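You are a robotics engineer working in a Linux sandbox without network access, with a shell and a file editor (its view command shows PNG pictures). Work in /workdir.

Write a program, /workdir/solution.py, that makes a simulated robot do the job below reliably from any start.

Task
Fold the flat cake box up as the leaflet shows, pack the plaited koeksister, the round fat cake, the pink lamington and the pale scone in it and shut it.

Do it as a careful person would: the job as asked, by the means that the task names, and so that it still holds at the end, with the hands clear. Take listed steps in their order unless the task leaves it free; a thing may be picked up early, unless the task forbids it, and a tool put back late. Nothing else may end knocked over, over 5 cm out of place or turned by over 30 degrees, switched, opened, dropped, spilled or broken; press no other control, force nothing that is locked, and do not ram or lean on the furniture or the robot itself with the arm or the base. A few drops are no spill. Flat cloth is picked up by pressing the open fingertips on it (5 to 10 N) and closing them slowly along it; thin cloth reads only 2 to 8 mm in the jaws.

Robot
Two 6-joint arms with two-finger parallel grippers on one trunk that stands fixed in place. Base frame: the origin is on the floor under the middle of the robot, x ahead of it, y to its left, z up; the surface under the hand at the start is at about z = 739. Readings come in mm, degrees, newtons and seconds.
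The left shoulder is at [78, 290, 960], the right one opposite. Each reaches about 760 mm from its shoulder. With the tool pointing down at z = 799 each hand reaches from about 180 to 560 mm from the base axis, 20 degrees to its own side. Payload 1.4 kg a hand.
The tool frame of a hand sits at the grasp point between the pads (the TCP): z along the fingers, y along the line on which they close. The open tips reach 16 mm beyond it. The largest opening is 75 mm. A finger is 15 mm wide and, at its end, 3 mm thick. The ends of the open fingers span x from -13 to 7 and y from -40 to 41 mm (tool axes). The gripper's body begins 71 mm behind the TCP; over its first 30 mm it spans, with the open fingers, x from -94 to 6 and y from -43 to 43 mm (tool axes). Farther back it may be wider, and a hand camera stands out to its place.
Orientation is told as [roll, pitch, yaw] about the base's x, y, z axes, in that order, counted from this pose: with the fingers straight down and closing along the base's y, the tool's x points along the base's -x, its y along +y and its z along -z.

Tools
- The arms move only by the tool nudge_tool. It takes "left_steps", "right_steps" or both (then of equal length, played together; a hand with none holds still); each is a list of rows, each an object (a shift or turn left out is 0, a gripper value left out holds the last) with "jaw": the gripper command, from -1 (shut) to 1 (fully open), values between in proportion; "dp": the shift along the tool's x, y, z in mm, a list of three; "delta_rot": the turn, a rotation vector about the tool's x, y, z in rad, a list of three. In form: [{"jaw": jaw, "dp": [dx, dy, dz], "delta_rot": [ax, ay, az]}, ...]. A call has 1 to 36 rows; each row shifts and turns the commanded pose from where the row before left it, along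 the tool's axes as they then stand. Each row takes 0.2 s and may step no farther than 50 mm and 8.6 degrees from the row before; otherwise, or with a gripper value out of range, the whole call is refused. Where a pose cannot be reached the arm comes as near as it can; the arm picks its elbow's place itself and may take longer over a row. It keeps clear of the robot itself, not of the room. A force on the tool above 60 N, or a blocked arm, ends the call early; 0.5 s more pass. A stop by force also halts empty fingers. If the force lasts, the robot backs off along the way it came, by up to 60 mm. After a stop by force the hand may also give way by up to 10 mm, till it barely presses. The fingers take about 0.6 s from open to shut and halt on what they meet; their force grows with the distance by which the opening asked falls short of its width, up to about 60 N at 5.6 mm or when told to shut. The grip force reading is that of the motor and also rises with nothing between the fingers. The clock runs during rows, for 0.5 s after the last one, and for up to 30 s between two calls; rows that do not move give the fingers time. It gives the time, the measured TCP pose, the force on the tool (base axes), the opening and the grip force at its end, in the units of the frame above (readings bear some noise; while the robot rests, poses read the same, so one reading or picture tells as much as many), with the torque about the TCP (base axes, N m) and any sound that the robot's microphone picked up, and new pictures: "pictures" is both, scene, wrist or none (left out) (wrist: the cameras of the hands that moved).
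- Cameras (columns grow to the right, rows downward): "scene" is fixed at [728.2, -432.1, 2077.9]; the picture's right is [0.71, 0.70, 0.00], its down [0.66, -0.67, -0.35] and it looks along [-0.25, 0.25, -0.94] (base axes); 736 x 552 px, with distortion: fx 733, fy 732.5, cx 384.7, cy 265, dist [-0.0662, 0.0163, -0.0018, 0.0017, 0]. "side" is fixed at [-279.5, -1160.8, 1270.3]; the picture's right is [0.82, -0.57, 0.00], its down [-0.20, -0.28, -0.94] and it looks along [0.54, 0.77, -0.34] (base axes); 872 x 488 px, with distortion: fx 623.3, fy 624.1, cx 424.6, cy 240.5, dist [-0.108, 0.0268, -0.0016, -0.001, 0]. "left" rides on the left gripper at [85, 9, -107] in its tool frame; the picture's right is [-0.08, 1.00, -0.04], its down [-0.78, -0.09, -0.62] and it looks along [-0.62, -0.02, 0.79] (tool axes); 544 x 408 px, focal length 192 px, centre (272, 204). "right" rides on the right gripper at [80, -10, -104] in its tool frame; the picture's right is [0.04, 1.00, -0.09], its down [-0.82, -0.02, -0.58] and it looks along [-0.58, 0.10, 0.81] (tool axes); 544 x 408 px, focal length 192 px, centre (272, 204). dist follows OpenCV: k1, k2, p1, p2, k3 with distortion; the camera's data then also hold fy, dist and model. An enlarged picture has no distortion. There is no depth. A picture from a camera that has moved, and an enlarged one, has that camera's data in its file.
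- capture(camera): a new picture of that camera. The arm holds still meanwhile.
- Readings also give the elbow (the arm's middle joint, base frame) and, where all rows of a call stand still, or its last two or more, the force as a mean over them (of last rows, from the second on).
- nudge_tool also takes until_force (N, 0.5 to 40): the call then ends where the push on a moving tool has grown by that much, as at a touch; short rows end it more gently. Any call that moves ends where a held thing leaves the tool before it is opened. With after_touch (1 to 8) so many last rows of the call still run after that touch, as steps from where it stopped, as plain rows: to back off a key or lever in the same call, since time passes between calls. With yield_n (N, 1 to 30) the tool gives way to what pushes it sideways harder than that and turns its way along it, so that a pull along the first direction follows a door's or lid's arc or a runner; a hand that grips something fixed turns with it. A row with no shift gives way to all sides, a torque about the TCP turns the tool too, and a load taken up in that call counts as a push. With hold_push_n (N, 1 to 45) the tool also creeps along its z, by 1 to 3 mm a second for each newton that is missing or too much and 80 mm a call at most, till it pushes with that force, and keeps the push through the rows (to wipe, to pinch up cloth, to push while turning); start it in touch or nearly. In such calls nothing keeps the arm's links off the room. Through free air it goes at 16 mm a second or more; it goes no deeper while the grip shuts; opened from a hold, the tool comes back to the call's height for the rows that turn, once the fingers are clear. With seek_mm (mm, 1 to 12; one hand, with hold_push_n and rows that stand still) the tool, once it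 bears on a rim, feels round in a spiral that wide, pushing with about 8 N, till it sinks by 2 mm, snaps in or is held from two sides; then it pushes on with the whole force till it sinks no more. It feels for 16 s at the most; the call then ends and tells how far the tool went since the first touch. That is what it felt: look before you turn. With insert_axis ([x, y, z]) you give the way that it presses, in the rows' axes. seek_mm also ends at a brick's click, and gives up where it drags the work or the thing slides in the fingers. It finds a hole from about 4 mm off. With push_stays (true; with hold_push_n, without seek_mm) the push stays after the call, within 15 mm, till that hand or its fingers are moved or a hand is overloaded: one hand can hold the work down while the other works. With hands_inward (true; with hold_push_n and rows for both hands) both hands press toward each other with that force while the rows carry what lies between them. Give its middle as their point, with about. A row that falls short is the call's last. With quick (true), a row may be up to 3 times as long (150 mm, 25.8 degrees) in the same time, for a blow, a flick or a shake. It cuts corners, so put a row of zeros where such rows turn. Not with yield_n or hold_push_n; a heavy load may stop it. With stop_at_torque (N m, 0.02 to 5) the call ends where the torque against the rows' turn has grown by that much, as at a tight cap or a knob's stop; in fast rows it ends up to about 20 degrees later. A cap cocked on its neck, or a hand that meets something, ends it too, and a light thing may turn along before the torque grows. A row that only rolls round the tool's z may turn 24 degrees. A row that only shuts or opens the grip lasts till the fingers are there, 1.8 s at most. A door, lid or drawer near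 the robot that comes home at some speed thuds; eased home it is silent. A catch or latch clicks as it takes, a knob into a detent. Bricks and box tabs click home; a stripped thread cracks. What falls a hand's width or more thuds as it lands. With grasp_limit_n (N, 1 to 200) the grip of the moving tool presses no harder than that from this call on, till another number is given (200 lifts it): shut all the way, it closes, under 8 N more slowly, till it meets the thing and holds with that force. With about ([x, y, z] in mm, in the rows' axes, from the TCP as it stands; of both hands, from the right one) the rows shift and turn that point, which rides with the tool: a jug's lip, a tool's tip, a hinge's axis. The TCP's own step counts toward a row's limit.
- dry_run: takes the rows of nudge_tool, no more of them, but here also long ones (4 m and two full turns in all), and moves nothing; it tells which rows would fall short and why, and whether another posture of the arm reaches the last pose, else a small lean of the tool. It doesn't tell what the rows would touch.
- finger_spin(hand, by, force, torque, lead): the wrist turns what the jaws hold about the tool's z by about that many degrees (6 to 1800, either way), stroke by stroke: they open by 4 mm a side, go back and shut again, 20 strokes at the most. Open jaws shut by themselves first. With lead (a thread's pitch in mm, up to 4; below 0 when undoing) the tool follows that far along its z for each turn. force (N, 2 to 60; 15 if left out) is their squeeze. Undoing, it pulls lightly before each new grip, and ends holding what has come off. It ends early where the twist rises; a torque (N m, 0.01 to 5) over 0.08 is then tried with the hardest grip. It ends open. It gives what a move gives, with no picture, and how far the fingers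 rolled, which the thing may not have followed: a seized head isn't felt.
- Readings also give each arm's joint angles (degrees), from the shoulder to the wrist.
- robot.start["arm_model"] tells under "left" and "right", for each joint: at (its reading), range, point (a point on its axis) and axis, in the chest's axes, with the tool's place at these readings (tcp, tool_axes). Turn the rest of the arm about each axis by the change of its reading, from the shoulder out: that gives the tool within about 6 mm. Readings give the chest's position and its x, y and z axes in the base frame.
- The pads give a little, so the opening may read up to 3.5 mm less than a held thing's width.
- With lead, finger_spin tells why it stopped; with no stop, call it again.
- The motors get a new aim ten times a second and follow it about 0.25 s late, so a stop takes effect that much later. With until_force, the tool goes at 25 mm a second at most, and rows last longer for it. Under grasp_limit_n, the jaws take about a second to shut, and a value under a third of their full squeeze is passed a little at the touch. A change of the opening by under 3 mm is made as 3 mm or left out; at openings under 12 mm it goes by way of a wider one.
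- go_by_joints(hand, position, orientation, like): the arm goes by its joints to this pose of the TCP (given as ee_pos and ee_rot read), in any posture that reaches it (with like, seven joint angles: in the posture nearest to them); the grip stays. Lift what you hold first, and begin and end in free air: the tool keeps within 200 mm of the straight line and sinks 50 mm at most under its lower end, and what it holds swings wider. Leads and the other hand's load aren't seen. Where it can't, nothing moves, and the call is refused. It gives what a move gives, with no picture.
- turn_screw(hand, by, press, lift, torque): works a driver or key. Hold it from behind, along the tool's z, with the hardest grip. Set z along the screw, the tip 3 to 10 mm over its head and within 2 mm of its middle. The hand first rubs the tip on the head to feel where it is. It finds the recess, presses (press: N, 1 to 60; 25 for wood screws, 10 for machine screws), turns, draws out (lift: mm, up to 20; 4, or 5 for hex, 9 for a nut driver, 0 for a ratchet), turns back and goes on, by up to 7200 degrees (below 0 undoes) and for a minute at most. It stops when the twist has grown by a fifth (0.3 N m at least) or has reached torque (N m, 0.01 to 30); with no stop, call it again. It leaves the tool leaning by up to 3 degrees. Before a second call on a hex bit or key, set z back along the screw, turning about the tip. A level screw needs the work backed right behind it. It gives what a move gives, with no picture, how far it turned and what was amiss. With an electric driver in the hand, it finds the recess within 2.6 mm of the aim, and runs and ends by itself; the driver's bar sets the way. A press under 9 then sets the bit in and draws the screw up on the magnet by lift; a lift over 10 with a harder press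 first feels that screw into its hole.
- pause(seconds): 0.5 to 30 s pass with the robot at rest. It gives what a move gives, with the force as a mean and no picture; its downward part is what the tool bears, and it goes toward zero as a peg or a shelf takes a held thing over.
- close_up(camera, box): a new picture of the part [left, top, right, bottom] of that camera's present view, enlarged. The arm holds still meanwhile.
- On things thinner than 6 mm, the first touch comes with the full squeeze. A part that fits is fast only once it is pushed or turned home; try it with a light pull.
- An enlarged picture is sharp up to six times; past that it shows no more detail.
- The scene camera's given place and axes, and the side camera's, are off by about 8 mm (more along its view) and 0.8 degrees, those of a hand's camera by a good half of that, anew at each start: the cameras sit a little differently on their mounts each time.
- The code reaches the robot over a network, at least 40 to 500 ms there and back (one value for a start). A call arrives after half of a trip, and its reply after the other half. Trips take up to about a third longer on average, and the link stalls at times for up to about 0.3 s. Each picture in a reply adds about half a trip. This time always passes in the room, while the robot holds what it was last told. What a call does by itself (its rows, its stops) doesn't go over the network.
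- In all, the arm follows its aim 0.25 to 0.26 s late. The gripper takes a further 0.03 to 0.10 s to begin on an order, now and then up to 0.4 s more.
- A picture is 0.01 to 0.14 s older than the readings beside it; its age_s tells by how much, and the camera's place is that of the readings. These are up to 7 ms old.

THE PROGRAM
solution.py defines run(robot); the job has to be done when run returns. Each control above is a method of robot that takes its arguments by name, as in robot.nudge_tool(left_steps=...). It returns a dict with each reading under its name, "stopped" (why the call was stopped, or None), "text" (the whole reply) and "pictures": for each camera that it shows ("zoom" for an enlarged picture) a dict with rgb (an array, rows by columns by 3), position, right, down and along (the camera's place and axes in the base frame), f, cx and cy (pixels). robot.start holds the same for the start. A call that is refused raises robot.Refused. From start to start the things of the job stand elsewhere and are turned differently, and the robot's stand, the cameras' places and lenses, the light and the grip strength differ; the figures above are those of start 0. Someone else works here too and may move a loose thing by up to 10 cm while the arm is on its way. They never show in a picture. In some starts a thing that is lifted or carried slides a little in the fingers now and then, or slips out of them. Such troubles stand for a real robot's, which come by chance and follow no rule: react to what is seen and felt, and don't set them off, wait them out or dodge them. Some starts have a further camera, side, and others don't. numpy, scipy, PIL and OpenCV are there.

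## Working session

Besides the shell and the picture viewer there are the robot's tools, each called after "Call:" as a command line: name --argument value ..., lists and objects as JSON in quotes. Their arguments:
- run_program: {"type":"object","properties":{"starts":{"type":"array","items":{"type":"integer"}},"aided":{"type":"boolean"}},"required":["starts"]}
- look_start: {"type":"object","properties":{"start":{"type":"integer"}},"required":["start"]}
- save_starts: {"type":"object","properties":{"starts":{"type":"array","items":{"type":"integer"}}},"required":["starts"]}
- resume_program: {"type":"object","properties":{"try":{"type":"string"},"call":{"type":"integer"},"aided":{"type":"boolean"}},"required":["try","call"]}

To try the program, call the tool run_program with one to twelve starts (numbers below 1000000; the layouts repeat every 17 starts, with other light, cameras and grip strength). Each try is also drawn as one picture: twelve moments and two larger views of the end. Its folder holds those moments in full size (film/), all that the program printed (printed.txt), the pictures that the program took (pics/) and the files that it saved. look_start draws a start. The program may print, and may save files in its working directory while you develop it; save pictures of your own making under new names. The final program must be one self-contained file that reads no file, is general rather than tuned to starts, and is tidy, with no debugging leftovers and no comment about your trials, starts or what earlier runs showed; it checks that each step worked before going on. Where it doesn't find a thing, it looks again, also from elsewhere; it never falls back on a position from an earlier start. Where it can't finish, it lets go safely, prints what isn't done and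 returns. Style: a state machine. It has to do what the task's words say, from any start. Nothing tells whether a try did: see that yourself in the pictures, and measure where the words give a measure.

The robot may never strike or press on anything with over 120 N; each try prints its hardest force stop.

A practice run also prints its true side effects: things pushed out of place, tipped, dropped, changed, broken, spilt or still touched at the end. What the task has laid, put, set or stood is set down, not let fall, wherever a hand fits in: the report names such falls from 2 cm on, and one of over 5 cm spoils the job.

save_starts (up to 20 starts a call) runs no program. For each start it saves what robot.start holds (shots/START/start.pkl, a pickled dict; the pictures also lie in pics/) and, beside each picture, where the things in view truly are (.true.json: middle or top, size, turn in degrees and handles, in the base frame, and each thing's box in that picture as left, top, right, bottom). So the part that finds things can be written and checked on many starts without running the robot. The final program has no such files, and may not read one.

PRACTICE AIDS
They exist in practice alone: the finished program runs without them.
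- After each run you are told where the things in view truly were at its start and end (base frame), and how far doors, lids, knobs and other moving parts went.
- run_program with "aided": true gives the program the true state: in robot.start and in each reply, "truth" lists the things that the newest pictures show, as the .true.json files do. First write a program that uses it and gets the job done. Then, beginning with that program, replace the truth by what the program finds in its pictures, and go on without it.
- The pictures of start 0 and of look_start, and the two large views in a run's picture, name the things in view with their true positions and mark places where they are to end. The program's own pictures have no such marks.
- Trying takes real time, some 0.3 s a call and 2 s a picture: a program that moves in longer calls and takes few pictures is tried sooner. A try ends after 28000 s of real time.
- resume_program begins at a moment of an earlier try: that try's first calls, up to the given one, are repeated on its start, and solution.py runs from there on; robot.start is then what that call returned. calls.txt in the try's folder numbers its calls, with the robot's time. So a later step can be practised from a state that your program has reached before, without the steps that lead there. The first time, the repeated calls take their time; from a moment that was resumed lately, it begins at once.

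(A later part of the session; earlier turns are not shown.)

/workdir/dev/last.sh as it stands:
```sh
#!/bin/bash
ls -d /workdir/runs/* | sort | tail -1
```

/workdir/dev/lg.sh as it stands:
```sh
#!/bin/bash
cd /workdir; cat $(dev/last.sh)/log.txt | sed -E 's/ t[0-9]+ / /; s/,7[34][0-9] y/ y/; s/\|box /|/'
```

```bash
cd /workdir && dev/lg.sh | sed -E 's/ F\[[^]]*\]//; s/ r\[[^]]*\]//' | sed -E "s/'[a-z ]*': -?0\.[0-9],? ?//g" | awk -F'|' '{if($2!=p||$2=="")print; p=$2}'
```

```text
#1 l[-120.1 462.6 228.9] w0.0 g41 |428,-132 y1
#4 w74.8 g0 |379,-190 y0
#5 w75.1 g0 |378,-190 y0
#7 w74.8 g0 |360,-205 y0
#11 w58.8 g7 |360,-206 y0
#12 w34.0 g0 |360,-207 y0
#13 w74.8 g0 |360,-206 y0
#16 w59.5 g7 |360,-208 y0
#17 w34.3 g0 |360,-209 y0 Fl12
#21 w65.6 g6 |360,-211 y0 Fl12
#23 w54.7 g11 |360,-211 y0 Fl58
#24 w75.1 g0 |360,-210 y0 Fl26
#27 w66.6 g7 |361,-212 y0 Fl26
#28 w50.7 g8 |361,-212 y0 Fl75
#29 w74.8 g0 |360,-212 y0 Fl35
#31 w2.4 g56 |362,-206 y-1 Fl58
#32 w2.4 g29 |362,-206 y-1 Fl98
#33 w2.4 g29 |363,-210 y0 Fl60
#34 w49.6 g0 |363,-210 y0 Fl49
#36 w2.0 g56 |364,-209 y0 Fl59
#37 w2.4 g29 |364,-209 y0 Fl99
#38 w2.4 g30 |364,-210 y0 L1 Fl59
#39 w50.3 g0 |364,-210 y0 Fl52
#41 w2.0 g55 |365,-211 y0 Fl59
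#42 w2.4 g29 |366,-212 y0 Fl99
#43 w2.4 g30 |366,-209 y0 Fl60
#44 w50.7 g0 |366,-209 y0 Fl54
hold 5
#45 w24.5 g0 |366,-209 y0 Fl54
#46 w2.4 g30 |367,-210 y0 Fl59
#47 w2.4 g29 |367,-210 y0 Fl99
#49 w2.4 g29 |368,-209 y0 Fl60
#50 w49.6 g0 |368,-209 y0 Fl58
hold 25
#51 w21.8 g0 |368,-209 y0 Fl58
#52 w2.4 g29 |369,-210 y0 Fl59
#53 w2.4 g30 |369,-211 y0 Fl99
#55 w2.4 g29 |369,-209 y0 Fl60
#56 w50.7 g0 |369,-209 y0 Fl58
hold 60
#57 w21.4 g0 |369,-209 y0 Fl58
#58 w2.4 g29 |370,-209 y0 Fl59
#59 w2.4 g29 |370,-209 y0 Fl99
#62 w2.4 g29 |374,-210 y0 Fl60
#63 w50.0 g0 |374,-210 y0 Fl58
hold 120
#64 w21.8 g0 |374,-210 y0 Fl58
#65 w2.4 g30 |375,-210 y0 Fl59
#66 w2.4 g30 |375,-210 y0 Fl99
#71 w2.4 g30 |376,-210 y0 Fl60
#72 w49.6 g0 |376,-210 y0 Fl58
P {'flap': 57.9, }
#74 |376,-210 y0 Fl58
P {'flap': 57.9, }
#75 |376,-210 y0 Fl58
P {'flap': 57.9, }
#76 w73.8 g0 |271,-13 y42 Fl61
#77 w73.4 g0 |271,-13 y42 Fl57
#78 w72.1 g10 |271,-13 y42 Fl59
#79 w59.2 g8 |274,-12 y41 Fl90
#80 w75.1 g0 |271,-9 y43 Fl46
#81 w75.1 g0 |271,-9 y43
#84 w59.8 g10 |271,-9 y43 fS42
#85 w75.1 g0 |271,-9 y43 fS16
#88 w64.9 g19 |272,-8 y42 fS16
#89 w58.1 g10 |272,-8 y42 fS59
#90 w75.1 g0 |271,-8 y43 fS26
#93 w63.9 g14 |272,-8 y42 fS26
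#94 w53.4 g10 |272,-8 y42 fS72
#95 w75.1 g0 |272,-8 y42 fS33
Traceback (most recent call last):
  File "solution.py", line 711, in run
    try: main(robot)
         ~~~~^^^^^^^
  File "solution.py", line 786, in main
    bend(R,'far side',270,148,-22,shots=1)
    ~~~~^^^^^^^^^^^^^^^^^^^^^^^^^^^^^^^^^^
  File "solution.py", line 753, in bend
    mv(45,w,joint_path(arm,hand(first,spread/2,b+20),B[2,3]+80)+[hand(first,spread/2)],grasp_limit_n=200)
    ~~^^^^^^^^^^^^^^^^^^^^^^^^^^^^^^^^^^^^^^^^^^^^^^^^^^^^^^^^^^^^^^^^^^^^^^^^^^^^^^^^^^^^^^^^^^^^^^^^^^^
  File "solution.py", line 752, in mv
    def mv(sp,op,path,**k): rig.move(sp,op,**{arm.side:path},**k)
                            ~~~~~~~~^^^^^^^^^^^^^^^^^^^^^^^^^^^^^
  File "solution.py", line 541, in move
    paths = {side: [self.arms[side].to_reading(T) for T in np.reshape(path, (-1, 4, 4))]
                    ~~~~~~~~~~~~~~~~~~~~~~~~~~^^^
  File "solution.py", line 494, in to_reading
    raise Trouble("the %s arm can't reach %s" % (self.side, true[:3, 3].round()))
<run_path>.Trouble: the right arm can't reach [345.  49. 814.]
```

```bash
cd /workdir
grep -E "^#(73|74|75|76|77|78|79|80|81) " runs/020_start4/log.txt; ls -la --time-style=full-iso runs/02[01]*/ | head -20; head -5 runs/021_start4/calls.txt; ls -d --full-time runs/01*
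```

```text
#73 t140 r[-102.6 -0.8 59.1] F[-2 -1 -3] w64.6 g0 |box 397,-214,735 y-1 nS40 T-1 I26
#74 t143 r[-103.8 1.4 12.1] F[-2 0 4] w45.6 g0 |box 397,-214,735 y-1 nS40 T-1 I26
#75 t145 r[-99.3 -2.2 24. ] F[-4 1 3] w2.4 g30 |box 419,-214,736 y-2 nS66 T-1 I26
#76 t148 r[-86. 0. 26.8] F[-1 -1 11] w2.4 g30 |box 418,-214,735 y-1 nS94 T-1 I26
#77 t150 r[-96.1 -0.9 25.9] F[4 3 3] w2.4 g29 |box 418,-213,735 y-1 nS72 T-1 I26
#78 t152 r[-129.2 -5.2 73.4] F[2 -1 -3] w30.3 g0 |box 420,-213,735 y-2 nS47 T-1 I26
#79 t154 r[-100.2 -0.3 14.2] F[-2 1 3] w39.4 g0 |box 420,-213,735 y-2 nS47 T-1 I26
#80 t156 r[-96.4 0.1 20.9] F[1 1 3] w2.0 g56 |box 434,-214,735 y-3 nS68 T-1 I26
#81 t158 r[-85.4 -0.5 22.3] F[-2 0 6] w2.4 g29 |box 433,-214,735 y-3 nS96 T-1 I26
runs/020_start4/:
total 1972
drwxr-xr-x  4 agent agent    4096 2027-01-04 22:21:19.534979732 +0000 .
drwxr-xr-x 23 agent agent    4096 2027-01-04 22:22:12.890981982 +0000 ..
-rw-r--r--  1 agent agent    2705 1970-01-01 00:00:00.000000000 +0000 calls.txt
drwxr-xr-x  2 agent agent    4096 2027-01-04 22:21:19.518979731 +0000 film
-rw-r--r--  1 agent agent 1266739 1970-01-01 00:00:00.000000000 +0000 film.png
-rw-r--r--  1 agent agent   10887 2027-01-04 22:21:08.600028079 +0000 log.txt
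drwxr-xr-x  2 agent agent    4096 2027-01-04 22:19:48.612105787 +0000 pics
-rw-r--r--  1 agent agent     301 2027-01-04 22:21:08.594979271 +0000 printed.txt
-rw-r--r--  1 agent agent  668389 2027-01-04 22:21:08.602979271 +0000 rec.pkl
-rw-r--r--  1 agent agent   38323 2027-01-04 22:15:53.795937484 +0000 solution.py

runs/021_start4/:
total 1800
drwxr-xr-x  4 agent agent    4096 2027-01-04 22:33:30.487010562 +0000 .
drwxr-xr-x 23 agent agent    4096 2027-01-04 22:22:12.890981982 +0000 ..
-rw-r--r--  1 agent agent    1974 1970-01-01 00:00:00.000000000 +0000 calls.txt
drwxr-xr-x  2 agent agent    4096 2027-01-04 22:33:30.475010562 +0000 film
-rw-r--r--  1 agent agent 1261438 1970-01-01 00:00:00.000000000 +0000 film.png
1 1.2 s nudge_tool
2 3.5 s nudge_tool
3 4.9 s nudge_tool
4 8.0 s nudge_tool
5 9.4 s nudge_tool
drwxr-xr-x 4 agent agent 4096 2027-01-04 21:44:03.262885410 +0000 runs/010_start4
drwxr-xr-x 4 agent agent 4096 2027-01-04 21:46:38.334891950 +0000 runs/011_start4
drwxr-xr-x 4 agent agent 4096 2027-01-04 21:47:59.990895395 +0000 runs/012_start4
drwxr-xr-x 4 agent agent 4096 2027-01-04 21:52:14.162906115 +0000 runs/013_start4
drwxr-xr-x 4 agent agent 4096 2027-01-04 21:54:06.958910873 +0000 runs/014_start4
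drwxr-xr-x 4 agent agent 4096 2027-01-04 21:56:21.234916536 +0000 runs/015_start4
drwxr-xr-x 4 agent agent 4096 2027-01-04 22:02:04.806931028 +0000 runs/016_start4
drwxr-xr-x 4 agent agent 4096 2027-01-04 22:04:56.810938282 +0000 runs/017_start4
drwxr-xr-x 4 agent agent 4096 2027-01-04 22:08:15.430946660 +0000 runs/018_start4
drwxr-xr-x 4 agent agent 4096 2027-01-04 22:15:06.278963989 +0000 runs/019_start4
```

```bash
cd /workdir && ls -la . dev && wc -l dev/*.py
```

```text
.:
total 76
drwxr-xr-x  8 agent agent  4096 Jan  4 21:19 .
drwxr-xr-x 22 root  root   4096 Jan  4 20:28 ..
drwxr-xr-x  2 agent agent  4096 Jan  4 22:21 __pycache__
drwxr-xr-x  2 agent agent  4096 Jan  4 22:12 dev
drwxr-xr-x  2 agent agent  4096 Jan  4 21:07 pics
drwxr-xr-x 23 agent agent  4096 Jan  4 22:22 runs
drwxr-xr-x 19 agent agent  4096 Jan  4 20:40 shots
-rw-r--r--  1 agent agent 38436 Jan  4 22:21 solution.py
drwxr-xr-x  3 agent agent  4096 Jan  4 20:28 start0

dev:
total 1344
drwxr-xr-x 2 agent agent    4096 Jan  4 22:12 .
drwxr-xr-x 8 agent agent    4096 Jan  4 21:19 ..
-rw-r--r-- 1 agent agent     634 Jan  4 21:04 base.py
-rw-r--r-- 1 agent agent 1254265 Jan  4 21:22 cal.pkl
-rw-r--r-- 1 agent agent    2927 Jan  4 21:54 dbg.py
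-rw-r--r-- 1 agent agent    1711 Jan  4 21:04 e1.py
-rw-r--r-- 1 agent agent    1393 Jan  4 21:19 e2.py
-rw-r--r-- 1 agent agent    1455 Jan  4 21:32 e3.py
-rw-r--r-- 1 agent agent    1705 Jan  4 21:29 e4.py
-rw-r--r-- 1 agent agent    1445 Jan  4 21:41 e5.py
-rw-r--r-- 1 agent agent     985 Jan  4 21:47 e6.py
-rw-r--r-- 1 agent agent     574 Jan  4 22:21 e7.py
-rw-r--r-- 1 agent agent     643 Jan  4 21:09 geo.py
-rw-r--r-- 1 agent agent    6705 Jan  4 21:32 k1_geom.py
-rw-r--r-- 1 agent agent   12078 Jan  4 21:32 k2_vision.py
-rw-r--r-- 1 agent agent   12024 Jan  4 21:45 k3_motion.py
-rwxr-xr-x 1 agent agent      51 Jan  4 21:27 last.sh
-rwxr-xr-x 1 agent agent     112 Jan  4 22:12 lg.sh
-rwxr-xr-x 1 agent agent     212 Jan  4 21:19 mk.sh
-rw-r--r-- 1 agent agent     507 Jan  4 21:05 mont.py
-rw-r--r-- 1 agent agent    1414 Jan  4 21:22 off.py
-rw-r--r-- 1 agent agent    3203 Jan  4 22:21 p1.py
-rw-r--r-- 1 agent agent    1186 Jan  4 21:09 rect.py
-rw-r--r-- 1 agent agent    1104 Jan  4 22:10 t.py
-rw-r--r-- 1 agent agent     925 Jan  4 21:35 x4.py
   14 dev/base.py
   40 dev/dbg.py
   25 dev/e1.py
   24 dev/e2.py
   23 dev/e3.py
   29 dev/e4.py
   31 dev/e5.py
   23 dev/e6.py
   13 dev/e7.py
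   12 dev/geo.py
  191 dev/k1_geom.py
  237 dev/k2_vision.py
  245 dev/k3_motion.py
   11 dev/mont.py
   25 dev/off.py
   50 dev/p1.py
   21 dev/rect.py
   23 dev/t.py
   12 dev/x4.py
 1049 total
```

```bash
cd /workdir && cat dev/k1_geom.py dev/k3_motion.py
```

```text
import itertools

import cv2
import numpy as np
from scipy import ndimage
from scipy.optimize import least_squares
from scipy.spatial.distance import cdist
from scipy.spatial.transform import Rotation

# ---------------------------------------------------------------- geometry

X, Y, Z = np.eye(3)
TOOL_DOWN = np.diag([-1.0, 1.0, -1.0])


def unit(v):
    v = np.asarray(v, float)
    return v / (np.linalg.norm(v, axis=-1, keepdims=True) + 1e-12)


def sind(a):
    return np.sin(np.radians(a))


def cosd(a):
    return np.cos(np.radians(a))


def wrap(a):
    return (a + 180.0) % 360.0 - 180.0


def bearing(v):
    return np.degrees(np.arctan2(v[1], v[0]))


def heading(a):
    return np.array([cosd(a), sind(a), 0.0])


def cross(a, b):
    return np.array([a[1] * b[2] - a[2] * b[1], a[2] * b[0] - a[0] * b[2], a[0] * b[1] - a[1] * b[0]])


def rotvec(v):
    return cv2.Rodrigues(np.asarray(v, float))[0]


def turn(axis, degrees):
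    return rotvec(np.asarray(axis, float) * np.radians(degrees))


def log_rot(R):
    return Rotation.from_matrix(R).as_rotvec()


def pose(R=np.eye(3), p=(0, 0, 0)):
    T = np.eye(4)
    T[:3, :3], T[:3, 3] = R, p
    return T


def inv(T):
    return pose(T[:3, :3].T, -T[:3, :3].T @ T[:3, 3])


def apply(T, points):
    return np.asarray(points, float) @ T[:3, :3].T + T[:3, 3]


def about(point, axis, degrees):
    R = turn(axis, degrees)
    return pose(R, np.asarray(point, float) - R @ point)


def shifted(T, by):
    return pose(T[:3, :3], T[:3, 3] + by)


def small_pose(v):
    """Pose from a shift in mm and a rotation vector in degrees."""
    return pose(rotvec(np.radians(v[3:6])), v[:3])


def blend(A, B, s):
    R = A[:3, :3] @ rotvec(s * log_rot(A[:3, :3].T @ B[:3, :3]))
    return pose(R, (1 - s) * A[:3, 3] + s * B[:3, 3])


def gap(A, B):
    """Distance in mm and angle in degrees between two poses."""
    cosine = (np.trace(A[:3, :3].T @ B[:3, :3]) - 1) / 2
    return np.linalg.norm(A[:3, 3] - B[:3, 3]), np.degrees(np.arccos(np.clip(cosine, -1, 1)))


# ---------------------------------------------------------------- arm kinematics

ARM_FOOT = {"left": np.array([60.0, 300.0, 960.0]), "right": np.array([60.0, -300.0, 960.0])}
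SHOULDER_OUT, UPPER_ARM, FOREARM, FOREARM_RISE, WRIST, HAND, HAND_OFFSET = 20.0, 264.0, 245.0, 60.0, 74.0, 166.3, 44.0
JOINT_LOW = np.array([-145.0, -88.0, 20.0, -88.0, -88.0, -118.0])
JOINT_HIGH = np.array([145.0, 118.0, 175.0, 88.0, 88.0, 118.0])


def forward(side, q):
    """Tool pose, joint points and joint axes at the joint angles q."""
    out = heading(q[0])
    normal = cross(Z, out)

    def link(angle):
        return sind(angle) * out + cosd(angle) * Z

    shoulder = ARM_FOOT[side] + SHOULDER_OUT * out
    elbow = shoulder + UPPER_ARM * link(q[1])
    pitch = elbow + FOREARM * link(q[1] + q[2]) + FOREARM_RISE * link(q[1] + q[2] - 90)
    lean = q[1] + q[2] + q[3]
    wrist = pitch + WRIST * link(lean)
    swing = link(lean + 90)
    z = turn(swing, q[4]) @ link(lean)
    x = turn(z, q[5]) @ swing
    T = pose(np.array([x, cross(z, x), z]).T, wrist + HAND * z + HAND_OFFSET * x)
    return T, np.array([ARM_FOOT[side], shoulder, elbow, pitch, wrist, wrist]), np.array([Z, normal, normal, normal, swing, z])


def inverse(side, T):
    """Joint angles for a tool pose, and their least distance from a limit (negative: out of reach)."""
    x, z = T[:3, 0], T[:3, 2]
    wrist = T[:3, 3] - HAND * z - HAND_OFFSET * x - ARM_FOOT[side]
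    q0 = bearing(wrist)
    out = heading(q0)
    lean = np.degrees(np.arctan2(z @ out, z[2])) % 360
    along, swing = sind(lean) * out + cosd(lean) * Z, cosd(lean) * out - sind(lean) * Z
    q4 = np.degrees(np.arctan2(cross(along, z) @ swing, along @ z))
    q5 = np.degrees(np.arctan2(cross(swing, x) @ z, swing @ x))
    pitch = wrist - WRIST * along - SHOULDER_OUT * out
    span, fore = np.linalg.norm(pitch), np.hypot(FOREARM, FOREARM_RISE)
    bend = np.arccos(np.clip((span ** 2 - UPPER_ARM ** 2 - fore ** 2) / (2 * UPPER_ARM * fore), -1, 1))
    q1 = np.degrees(np.arctan2(pitch @ out, pitch[2]) - np.arctan2(fore * np.sin(bend), UPPER_ARM + fore * np.cos(bend)))
    q2 = np.degrees(bend + np.arctan2(FOREARM_RISE, FOREARM))
    q = np.array([q0, q1, q2, wrap(lean - q1 - q2), q4, q5])
    return q, min((q - JOINT_LOW).min(), (JOINT_HIGH - q).min()) - max(0.0, span - UPPER_ARM - fore)


def weight_torques(side, q):
    """Rough torque of the arm's own weight about each joint, in N m."""
    _, points, axes = forward(side, q)
    middles = np.array([points[0], *((points[1:4] + points[2:5]) / 2), points[4], points[4] + 75 * axes[5]])
    weights = 9.81e-3 * np.array([0, 1.3, 0.85, 0.46, 0.35, 0.7])
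    levers = np.cumsum((weights[:, None] * middles)[::-1], 0)[::-1] - np.cumsum(weights[::-1])[::-1, None] * points
    return levers[:, 0] * axes[:, 1] - levers[:, 1] * axes[:, 0]


def beads(a, b, radius, step):
    """A row of balls (x, y, z, radius) from a to b."""
    count = int(np.linalg.norm(np.subtract(b, a)) / step) + 2
    return np.c_[np.linspace(a, b, count), np.full(count, radius)]


def finger_balls():
    """One finger, its pad in the plane y = 0."""
    rows = []
    for z in (14.7, 12, 9, 5.5, 2, -2, -6, -11, -17, -24, -32, -41, -50, -60):
        radius = np.interp(-z, (-16, 8, 48, 70), (1.2, 3.2, 10, 10))
        heel = np.interp(-z, (-16, 28, 42), (-5, -55, -94))
        rows.append(beads((6 - radius, radius, z), (heel + radius, radius, z), radius, max(3.5, 1.5 * radius)))
    return np.concatenate(rows)


FINGER_BALLS = finger_balls()
PALM_BALLS = np.concatenate([beads((-84, y, -80), (-4, y, -80), 11, 16) for y in (-33, -11, 11, 33)]
                            + [beads((-44, 0, -110), (-44, 0, -175), 31, 20), beads((-84, 0, -92), (-84, 0, -105), 13, 20)])


def hand_balls(opening, camera):
    finger = FINGER_BALLS + (0, opening / 2, 0, 0)
    eye = camera[:3, 3] - 12 * camera[:3, 2]
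    return np.concatenate([finger, finger * (1, -1, 1, 1), PALM_BALLS, beads((-15, 0, -125), eye, 7, 12), [[*eye, 18]]])


def arm_balls(side, q, hand):
    """Balls that fill the whole arm at the joint angles q."""
    T, points, axes = forward(side, q)
    rise = FOREARM_RISE * (sind(q[1] + q[2] - 90) * heading(q[0]) + cosd(q[1] + q[2] - 90) * Z)
    return np.concatenate([np.c_[apply(T, hand[:, :3]), hand[:, 3]],
                           beads(points[4] - 55 * axes[4], points[4] - 72 * axes[4], 33, 30),
                           beads(points[3] - 8 * axes[3], points[3] + 8 * axes[3], 36, 30),
                           beads(points[2] + rise, points[3], 31, 25), beads(points[1], points[2], 42, 40)])


def ball_gap(a, b):
    return (cdist(a[:, :3], b[:, :3]) - a[:, 3:] - b[:, 3]).min()


# ---------------------------------------------------------------- moving the arms

SIDES = ("left", "right")
TIP = np.array([0.5, 0.0, 16.0])
FULL_OPENING = 75.0
JOINT_STIFFNESS = np.array([80.0, 80.0, 80.0, 12.0, 12.0, 11.0])
PLATFORM_CORNER = np.array([168.0, 873.0])
ERROR_MEAN = np.r_[np.zeros(6), 0.05, 0.04, 0.45, 0.6, 0, 0, 0, 0, -0.8, 0, np.zeros(6)]
ERROR_SPREAD = np.r_[0.3, 0.7, 0.7, 2, 2, 3, 0.03, 0.03, 0.15, 0.3, 15, 15, 10, 0.4, 0.7, 1.5, 3, 3, 3, 0.35, 0.35, 0.35]


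class Trouble(Exception):
    """A step did not work out."""


def attitude(back, pitch=0.0, roll=0.0):
    """Tool axes with the camera side toward the bearing back; pitch swings the tips away from that side."""
    return turn(Z, back + 180) @ TOOL_DOWN @ turn(X, roll) @ turn(Y, -pitch)


def placed(R, point, part=TIP):
    """The tool pose that puts this part of the hand at the point."""
    return pose(R, np.asarray(point, float) - R @ part)


class Arm:
    """One arm: what it reads, what it was last told, and how its readings differ from the truth."""

    def __init__(self, side, reply):
        self.side = side
        self.note(reply)
        self.command = self.reading.copy()
        self.opening = FULL_OPENING
        self.lens = View(reply["pictures"][side])
        self.told_mount = inv(self.reading) @ self.lens.told
        self.set_errors(np.zeros(len(ERROR_SPREAD)))

    def set_errors(self, errors):
        """Joint offsets, sag of the joints, and misplacement of the arm's foot and of its camera."""
        self.errors = errors
        values = ERROR_MEAN + errors * ERROR_SPREAD
        self.offsets, self.sag = values[:6], np.r_[0, values[6:10], 0]
        self.foot = pose(p=ARM_FOOT[self.side]) @ small_pose(values[10:16]) @ pose(p=-ARM_FOOT[self.side])
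        self.mount = self.told_mount @ small_pose(values[16:22])

    def note(self, reply):
        R = Rotation.from_euler("xyz", reply[self.side + "_ee_rot"], degrees=True).as_matrix() @ TOOL_DOWN
        self.reading = pose(R, reply[self.side + "_ee_pos"])
        self.force = np.array(reply[self.side + "_wrist_force"], float)
        self.width = reply[self.side + "_width"]

    def true(self, reading):
        q = inverse(self.side, reading)[0]
        return self.foot @ forward(self.side, q + self.offsets + self.sag * weight_torques(self.side, q))[0]

    def joints(self, true):
        """Joint readings that give a true pose, and their least distance from a limit."""
        q, margin = inverse(self.side, inv(self.foot) @ true)
        q = q - self.offsets - self.sag * weight_torques(self.side, q)
        return q, min(margin, (q - JOINT_LOW).min(), (JOINT_HIGH - q).min())

    def to_reading(self, true):
        q, margin = self.joints(true)
        if margin < -2:
            raise Trouble("the %s arm can't reach %s" % (self.side, true[:3, 3].round()))
        return forward(self.side, q)[0]

    def pushing(self, true, force, part=TIP):
        """The pose to ask for so that the soft arm, held up at the true pose, pushes with this force."""
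        q = inverse(self.side, inv(self.foot) @ true)[0]
        _, points, axes = forward(self.side, q)
        torques = np.cross(axes, apply(inv(self.foot) @ true, part) - points) @ np.asarray(force, float) / 1000
        return self.foot @ forward(self.side, q + np.degrees(torques / JOINT_STIFFNESS))[0]

    def balls(self, true, opening=None):
        hand = hand_balls(self.opening if opening is None else opening, self.mount)
        balls = arm_balls(self.side, inverse(self.side, inv(self.foot) @ true)[0], hand)
        return np.c_[apply(self.foot, balls[:, :3]), balls[:, 3]]

    def platform_gap(self, balls):
        """How far the arm, beyond its upper link, keeps from the plate that the arms stand on."""
        over = apply(inv(self.foot), balls[:-8, :3])[:, ::2] - PLATFORM_CORNER
        return (np.linalg.norm(np.maximum(over, 0), axis=1) + np.minimum(over.max(1), 0) - balls[:-8, 3]).min()

    @property
    def pose(self):
        return self.true(self.reading)

    @property
    def goal(self):
        return self.true(self.command)


class Rig:
    """Both arms and the cameras."""

    def __init__(self, robot):
        self.robot = robot
        self.reply = robot.start
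        self.arms = {side: Arm(side, robot.start) for side in SIDES}
        self.left, self.right = self.arms["left"], self.arms["right"]

    def call(self, tool, **arguments):
        self.reply = getattr(self.robot, tool)(**arguments)
        if "left_ee_pos" in self.reply:
            for arm in self.arms.values():
                arm.note(self.reply)
        return self.reply

    def move(self, speed=30.0, opening=None, rest=0, left=None, right=None, **options):
        """Take the hands through true poses, at no more than speed mm a row; tells if the move ran to its end."""
        paths = {side: [self.arms[side].to_reading(T) for T in np.reshape(path, (-1, 4, 4))]
                 for side, path in zip(SIDES, (left, right)) if path is not None}
        stops = {side: [self.arms[side].command] for side in paths}
        for goals in zip(*paths.values()):
            gaps = [gap(stops[side][-1], goal) for side, goal in zip(paths, goals)]
            count = int(max(max(mm / speed, degrees / min(8.0, speed / 2)) for mm, degrees in gaps)) + 1
            for side, goal in zip(paths, goals):
                stops[side] += [blend(stops[side][-1], goal, (k + 1) / count) for k in range(count)]
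        rows = {}
        for side, path in stops.items():
            path += path[-1:] * rest
            arm = self.arms[side]
            arm.opening = arm.opening if opening is None else opening
            steps = [inv(a) @ b for a, b in zip(path, path[1:])]
            rows[side] = [{"dp": step[:3, 3].tolist(), "delta_rot": log_rot(step[:3, :3]).tolist(),
                           "jaw": float(2 * arm.opening / FULL_OPENING - 1)} for step in steps]
        for first in range(0, len(steps), 36):
            reply = self.call("nudge_tool", **{side + "_steps": rows[side][first:first + 36] for side in rows}, **options)
            short = [line for line in reply["text"].splitlines() if "out of reach" in line]
            for side, path in stops.items():
                arm = self.arms[side]
                arm.command = arm.reading.copy() if reply["stopped"] or short else path[min(first + 36, len(steps))]
            if short:
                raise Trouble(short[0])
            if reply["stopped"]:
                return False
        return True

    def look(self, camera, box=None):
        if box is None:
            view = View(self.call("capture", camera=camera)["pictures"][camera])
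        else:
            view = View(self.call("close_up", camera=camera, box=[int(v) for v in box])["pictures"]["zoom"])
        if camera in SIDES:
            view.pose = self.arms[camera].pose @ self.arms[camera].mount
        return view


# ---------------------------------------------------------------- calibration on the flat blank

def tip_corners(width):
    return np.array([[5.5, sign * (width / 2 + 1.1), 15.7] for sign in (-1, 1)])


def find_tips(view, mount, width):
    """Pixels of the two dark fingertips against a lighter ground, or None."""
    found = []
    for corner in tip_corners(width):
        tip, shank = view.project(np.array([corner, corner - (4, 0, 25)]), mount)
        length, ahead = np.linalg.norm(tip - shank), unit(tip - shank)
        rows, columns = np.indices(view.rgb.shape[:2])
        near = np.hypot(columns - tip[0], rows - tip[1]) < 1.1 * length
        grey = cv2.GaussianBlur(view.rgb[..., :2].mean(-1), (0, 0), 0.8)
        dark, light = np.percentile(grey[near], (2, 60))
        labels, count = ndimage.label(ndimage.binary_opening(near & (grey < (dark + light) / 2)))
        if count == 0 or light < 1.6 * dark:
            return None
        finger = np.argwhere(labels == 1 + np.argmax(np.bincount(labels.ravel())[1:]))[:, ::-1]
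        reach = finger @ ahead
        end = finger[reach > reach.max() - 0.05 * length].mean(0)
        found.append(end + (reach.max() - end @ ahead) * ahead)
        if np.linalg.norm(found[-1] - tip) > 0.85 * length:
            return None
    return np.array(found)


def fit_arm(arm, sightings, tips):
    """Fit the arm's errors to (reading, camera pose) pairs and to its fingertips' pixels; gives the misses in mm."""
    def misses(errors):
        arm.set_errors(errors)
        parts = []
        for reading, camera in sightings:
            off = inv(arm.true(reading) @ pose(p=TIP)) @ camera @ inv(arm.mount) @ pose(p=TIP)
            parts.append(np.r_[off[:3, 3] / 0.7, np.degrees(log_rot(off[:3, :3])) / 0.15])
        for view, width, pixels in tips:
            parts.append((view.project(tip_corners(width), arm.mount) - pixels).ravel() * 450 / view.focal[0])
        return np.concatenate(parts + [errors])

    fit = least_squares(misses, arm.errors, loss="soft_l1", f_scale=2.0, max_nfev=8)
    return 0.7 * np.linalg.norm(misses(fit.x)[:6 * len(sightings)].reshape(-1, 6)[:, :3], axis=1)


def survey_poses(arm, blank, count):
    """Varied hand poses above the blank from which its edge shows well, in a short order."""
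    poses, joints = [], []
    for x, y, z in itertools.product((-40, 60), (-120, 0, 90, 180), (60, 130)):
        point = apply(blank, (x, y, z))
        for swing, pitch, roll in itertools.product((-80, -40, 0, 40, 80), (-10, 20, 45, 60), (-45, -20, 0, 20, 45)):
            T = placed(attitude(bearing(ARM_FOOT[arm.side] - point) + swing, pitch, roll), point)
            camera = T @ arm.mount
            q, margin = inverse(arm.side, T)
            if margin > 9 and camera[2, 3] > blank[2, 3] + 70 and arm.platform_gap(arm.balls(T)) > 35:
                pixels = arm.lens.project(apply(blank, lifted(RIM[::4], CARD)), camera)
                if (arm.lens.shows(pixels) & (pixels[:, 1] < arm.lens.centre[1] + 25)).mean() > 0.4:
                    poses.append(T)
                    joints.append(q * (1.5, 1.5, 1, 1, 1, 0.6))
    if len(poses) < count:
        raise Trouble("the %s hand can't get a look at the flat box" % arm.side)
    joints = np.array(joints)
    chosen = [int(np.argmin(np.linalg.norm(joints - joints.mean(0), axis=1)))]
    while len(chosen) < count:
        chosen.append(int(np.argmax(np.linalg.norm(joints[:, None] - joints[chosen], axis=2).min(1))))
    return [poses[k] for k in chosen[:1] + sorted(chosen[1:], key=lambda k: joints[k, 5])]


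def joint_path(arm, goal, floor):
    """Poses from the present goal to a new one by way of the joints, with the tool no lower than floor."""
    a, b = arm.joints(arm.goal)[0], arm.joints(goal)[0]
    path = [arm.true(forward(arm.side, a + s * (b - a))[0]) for s in np.linspace(0, 1, 3 + int(np.abs(b - a).max() / 14))[1:-1]]
    return [shifted(T, max(0.0, floor - T[2, 3]) * Z) for T in path] + [goal]


def calibrate(rig, side, blank):
    arm, sightings, tips = rig.arms[side], [], []
    for T in survey_poses(arm, blank, 10):
        rig.move(45, FULL_OPENING, 1, **{side: joint_path(arm, T, blank[2, 3] + 75)})
        view = rig.look(side)
        rough = align_roughly(view, inv(blank) @ view.pose, (inv(blank) @ arm.pose)[:3, 3])
        camera, matches = fit_camera_to_blank(view, rough)
        if camera is None or len(matches[0]) < 80:
            continue
        sightings.append((arm.reading, blank @ camera))
        view.pose = camera
        pixels = view.project(tip_corners(arm.width), arm.mount)
        behind = view.on_level(pixels, CARD)
        if len(tips) < 2 and (np.abs(behind[:, 0]) < 105).all() and (np.abs(behind[:, 1] + 70) < 190).all():
            close = rig.look(side, np.r_[pixels.mean(0) - (92, 69), pixels.mean(0) + (92, 69)])
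            found = find_tips(close, arm.mount, arm.width)
            tips += [] if found is None else [(close, arm.width, found)]
        if len(sightings) in (1, 4):
            fit_arm(arm, sightings, tips)
    return fit_arm(arm, sightings, tips), tips
```

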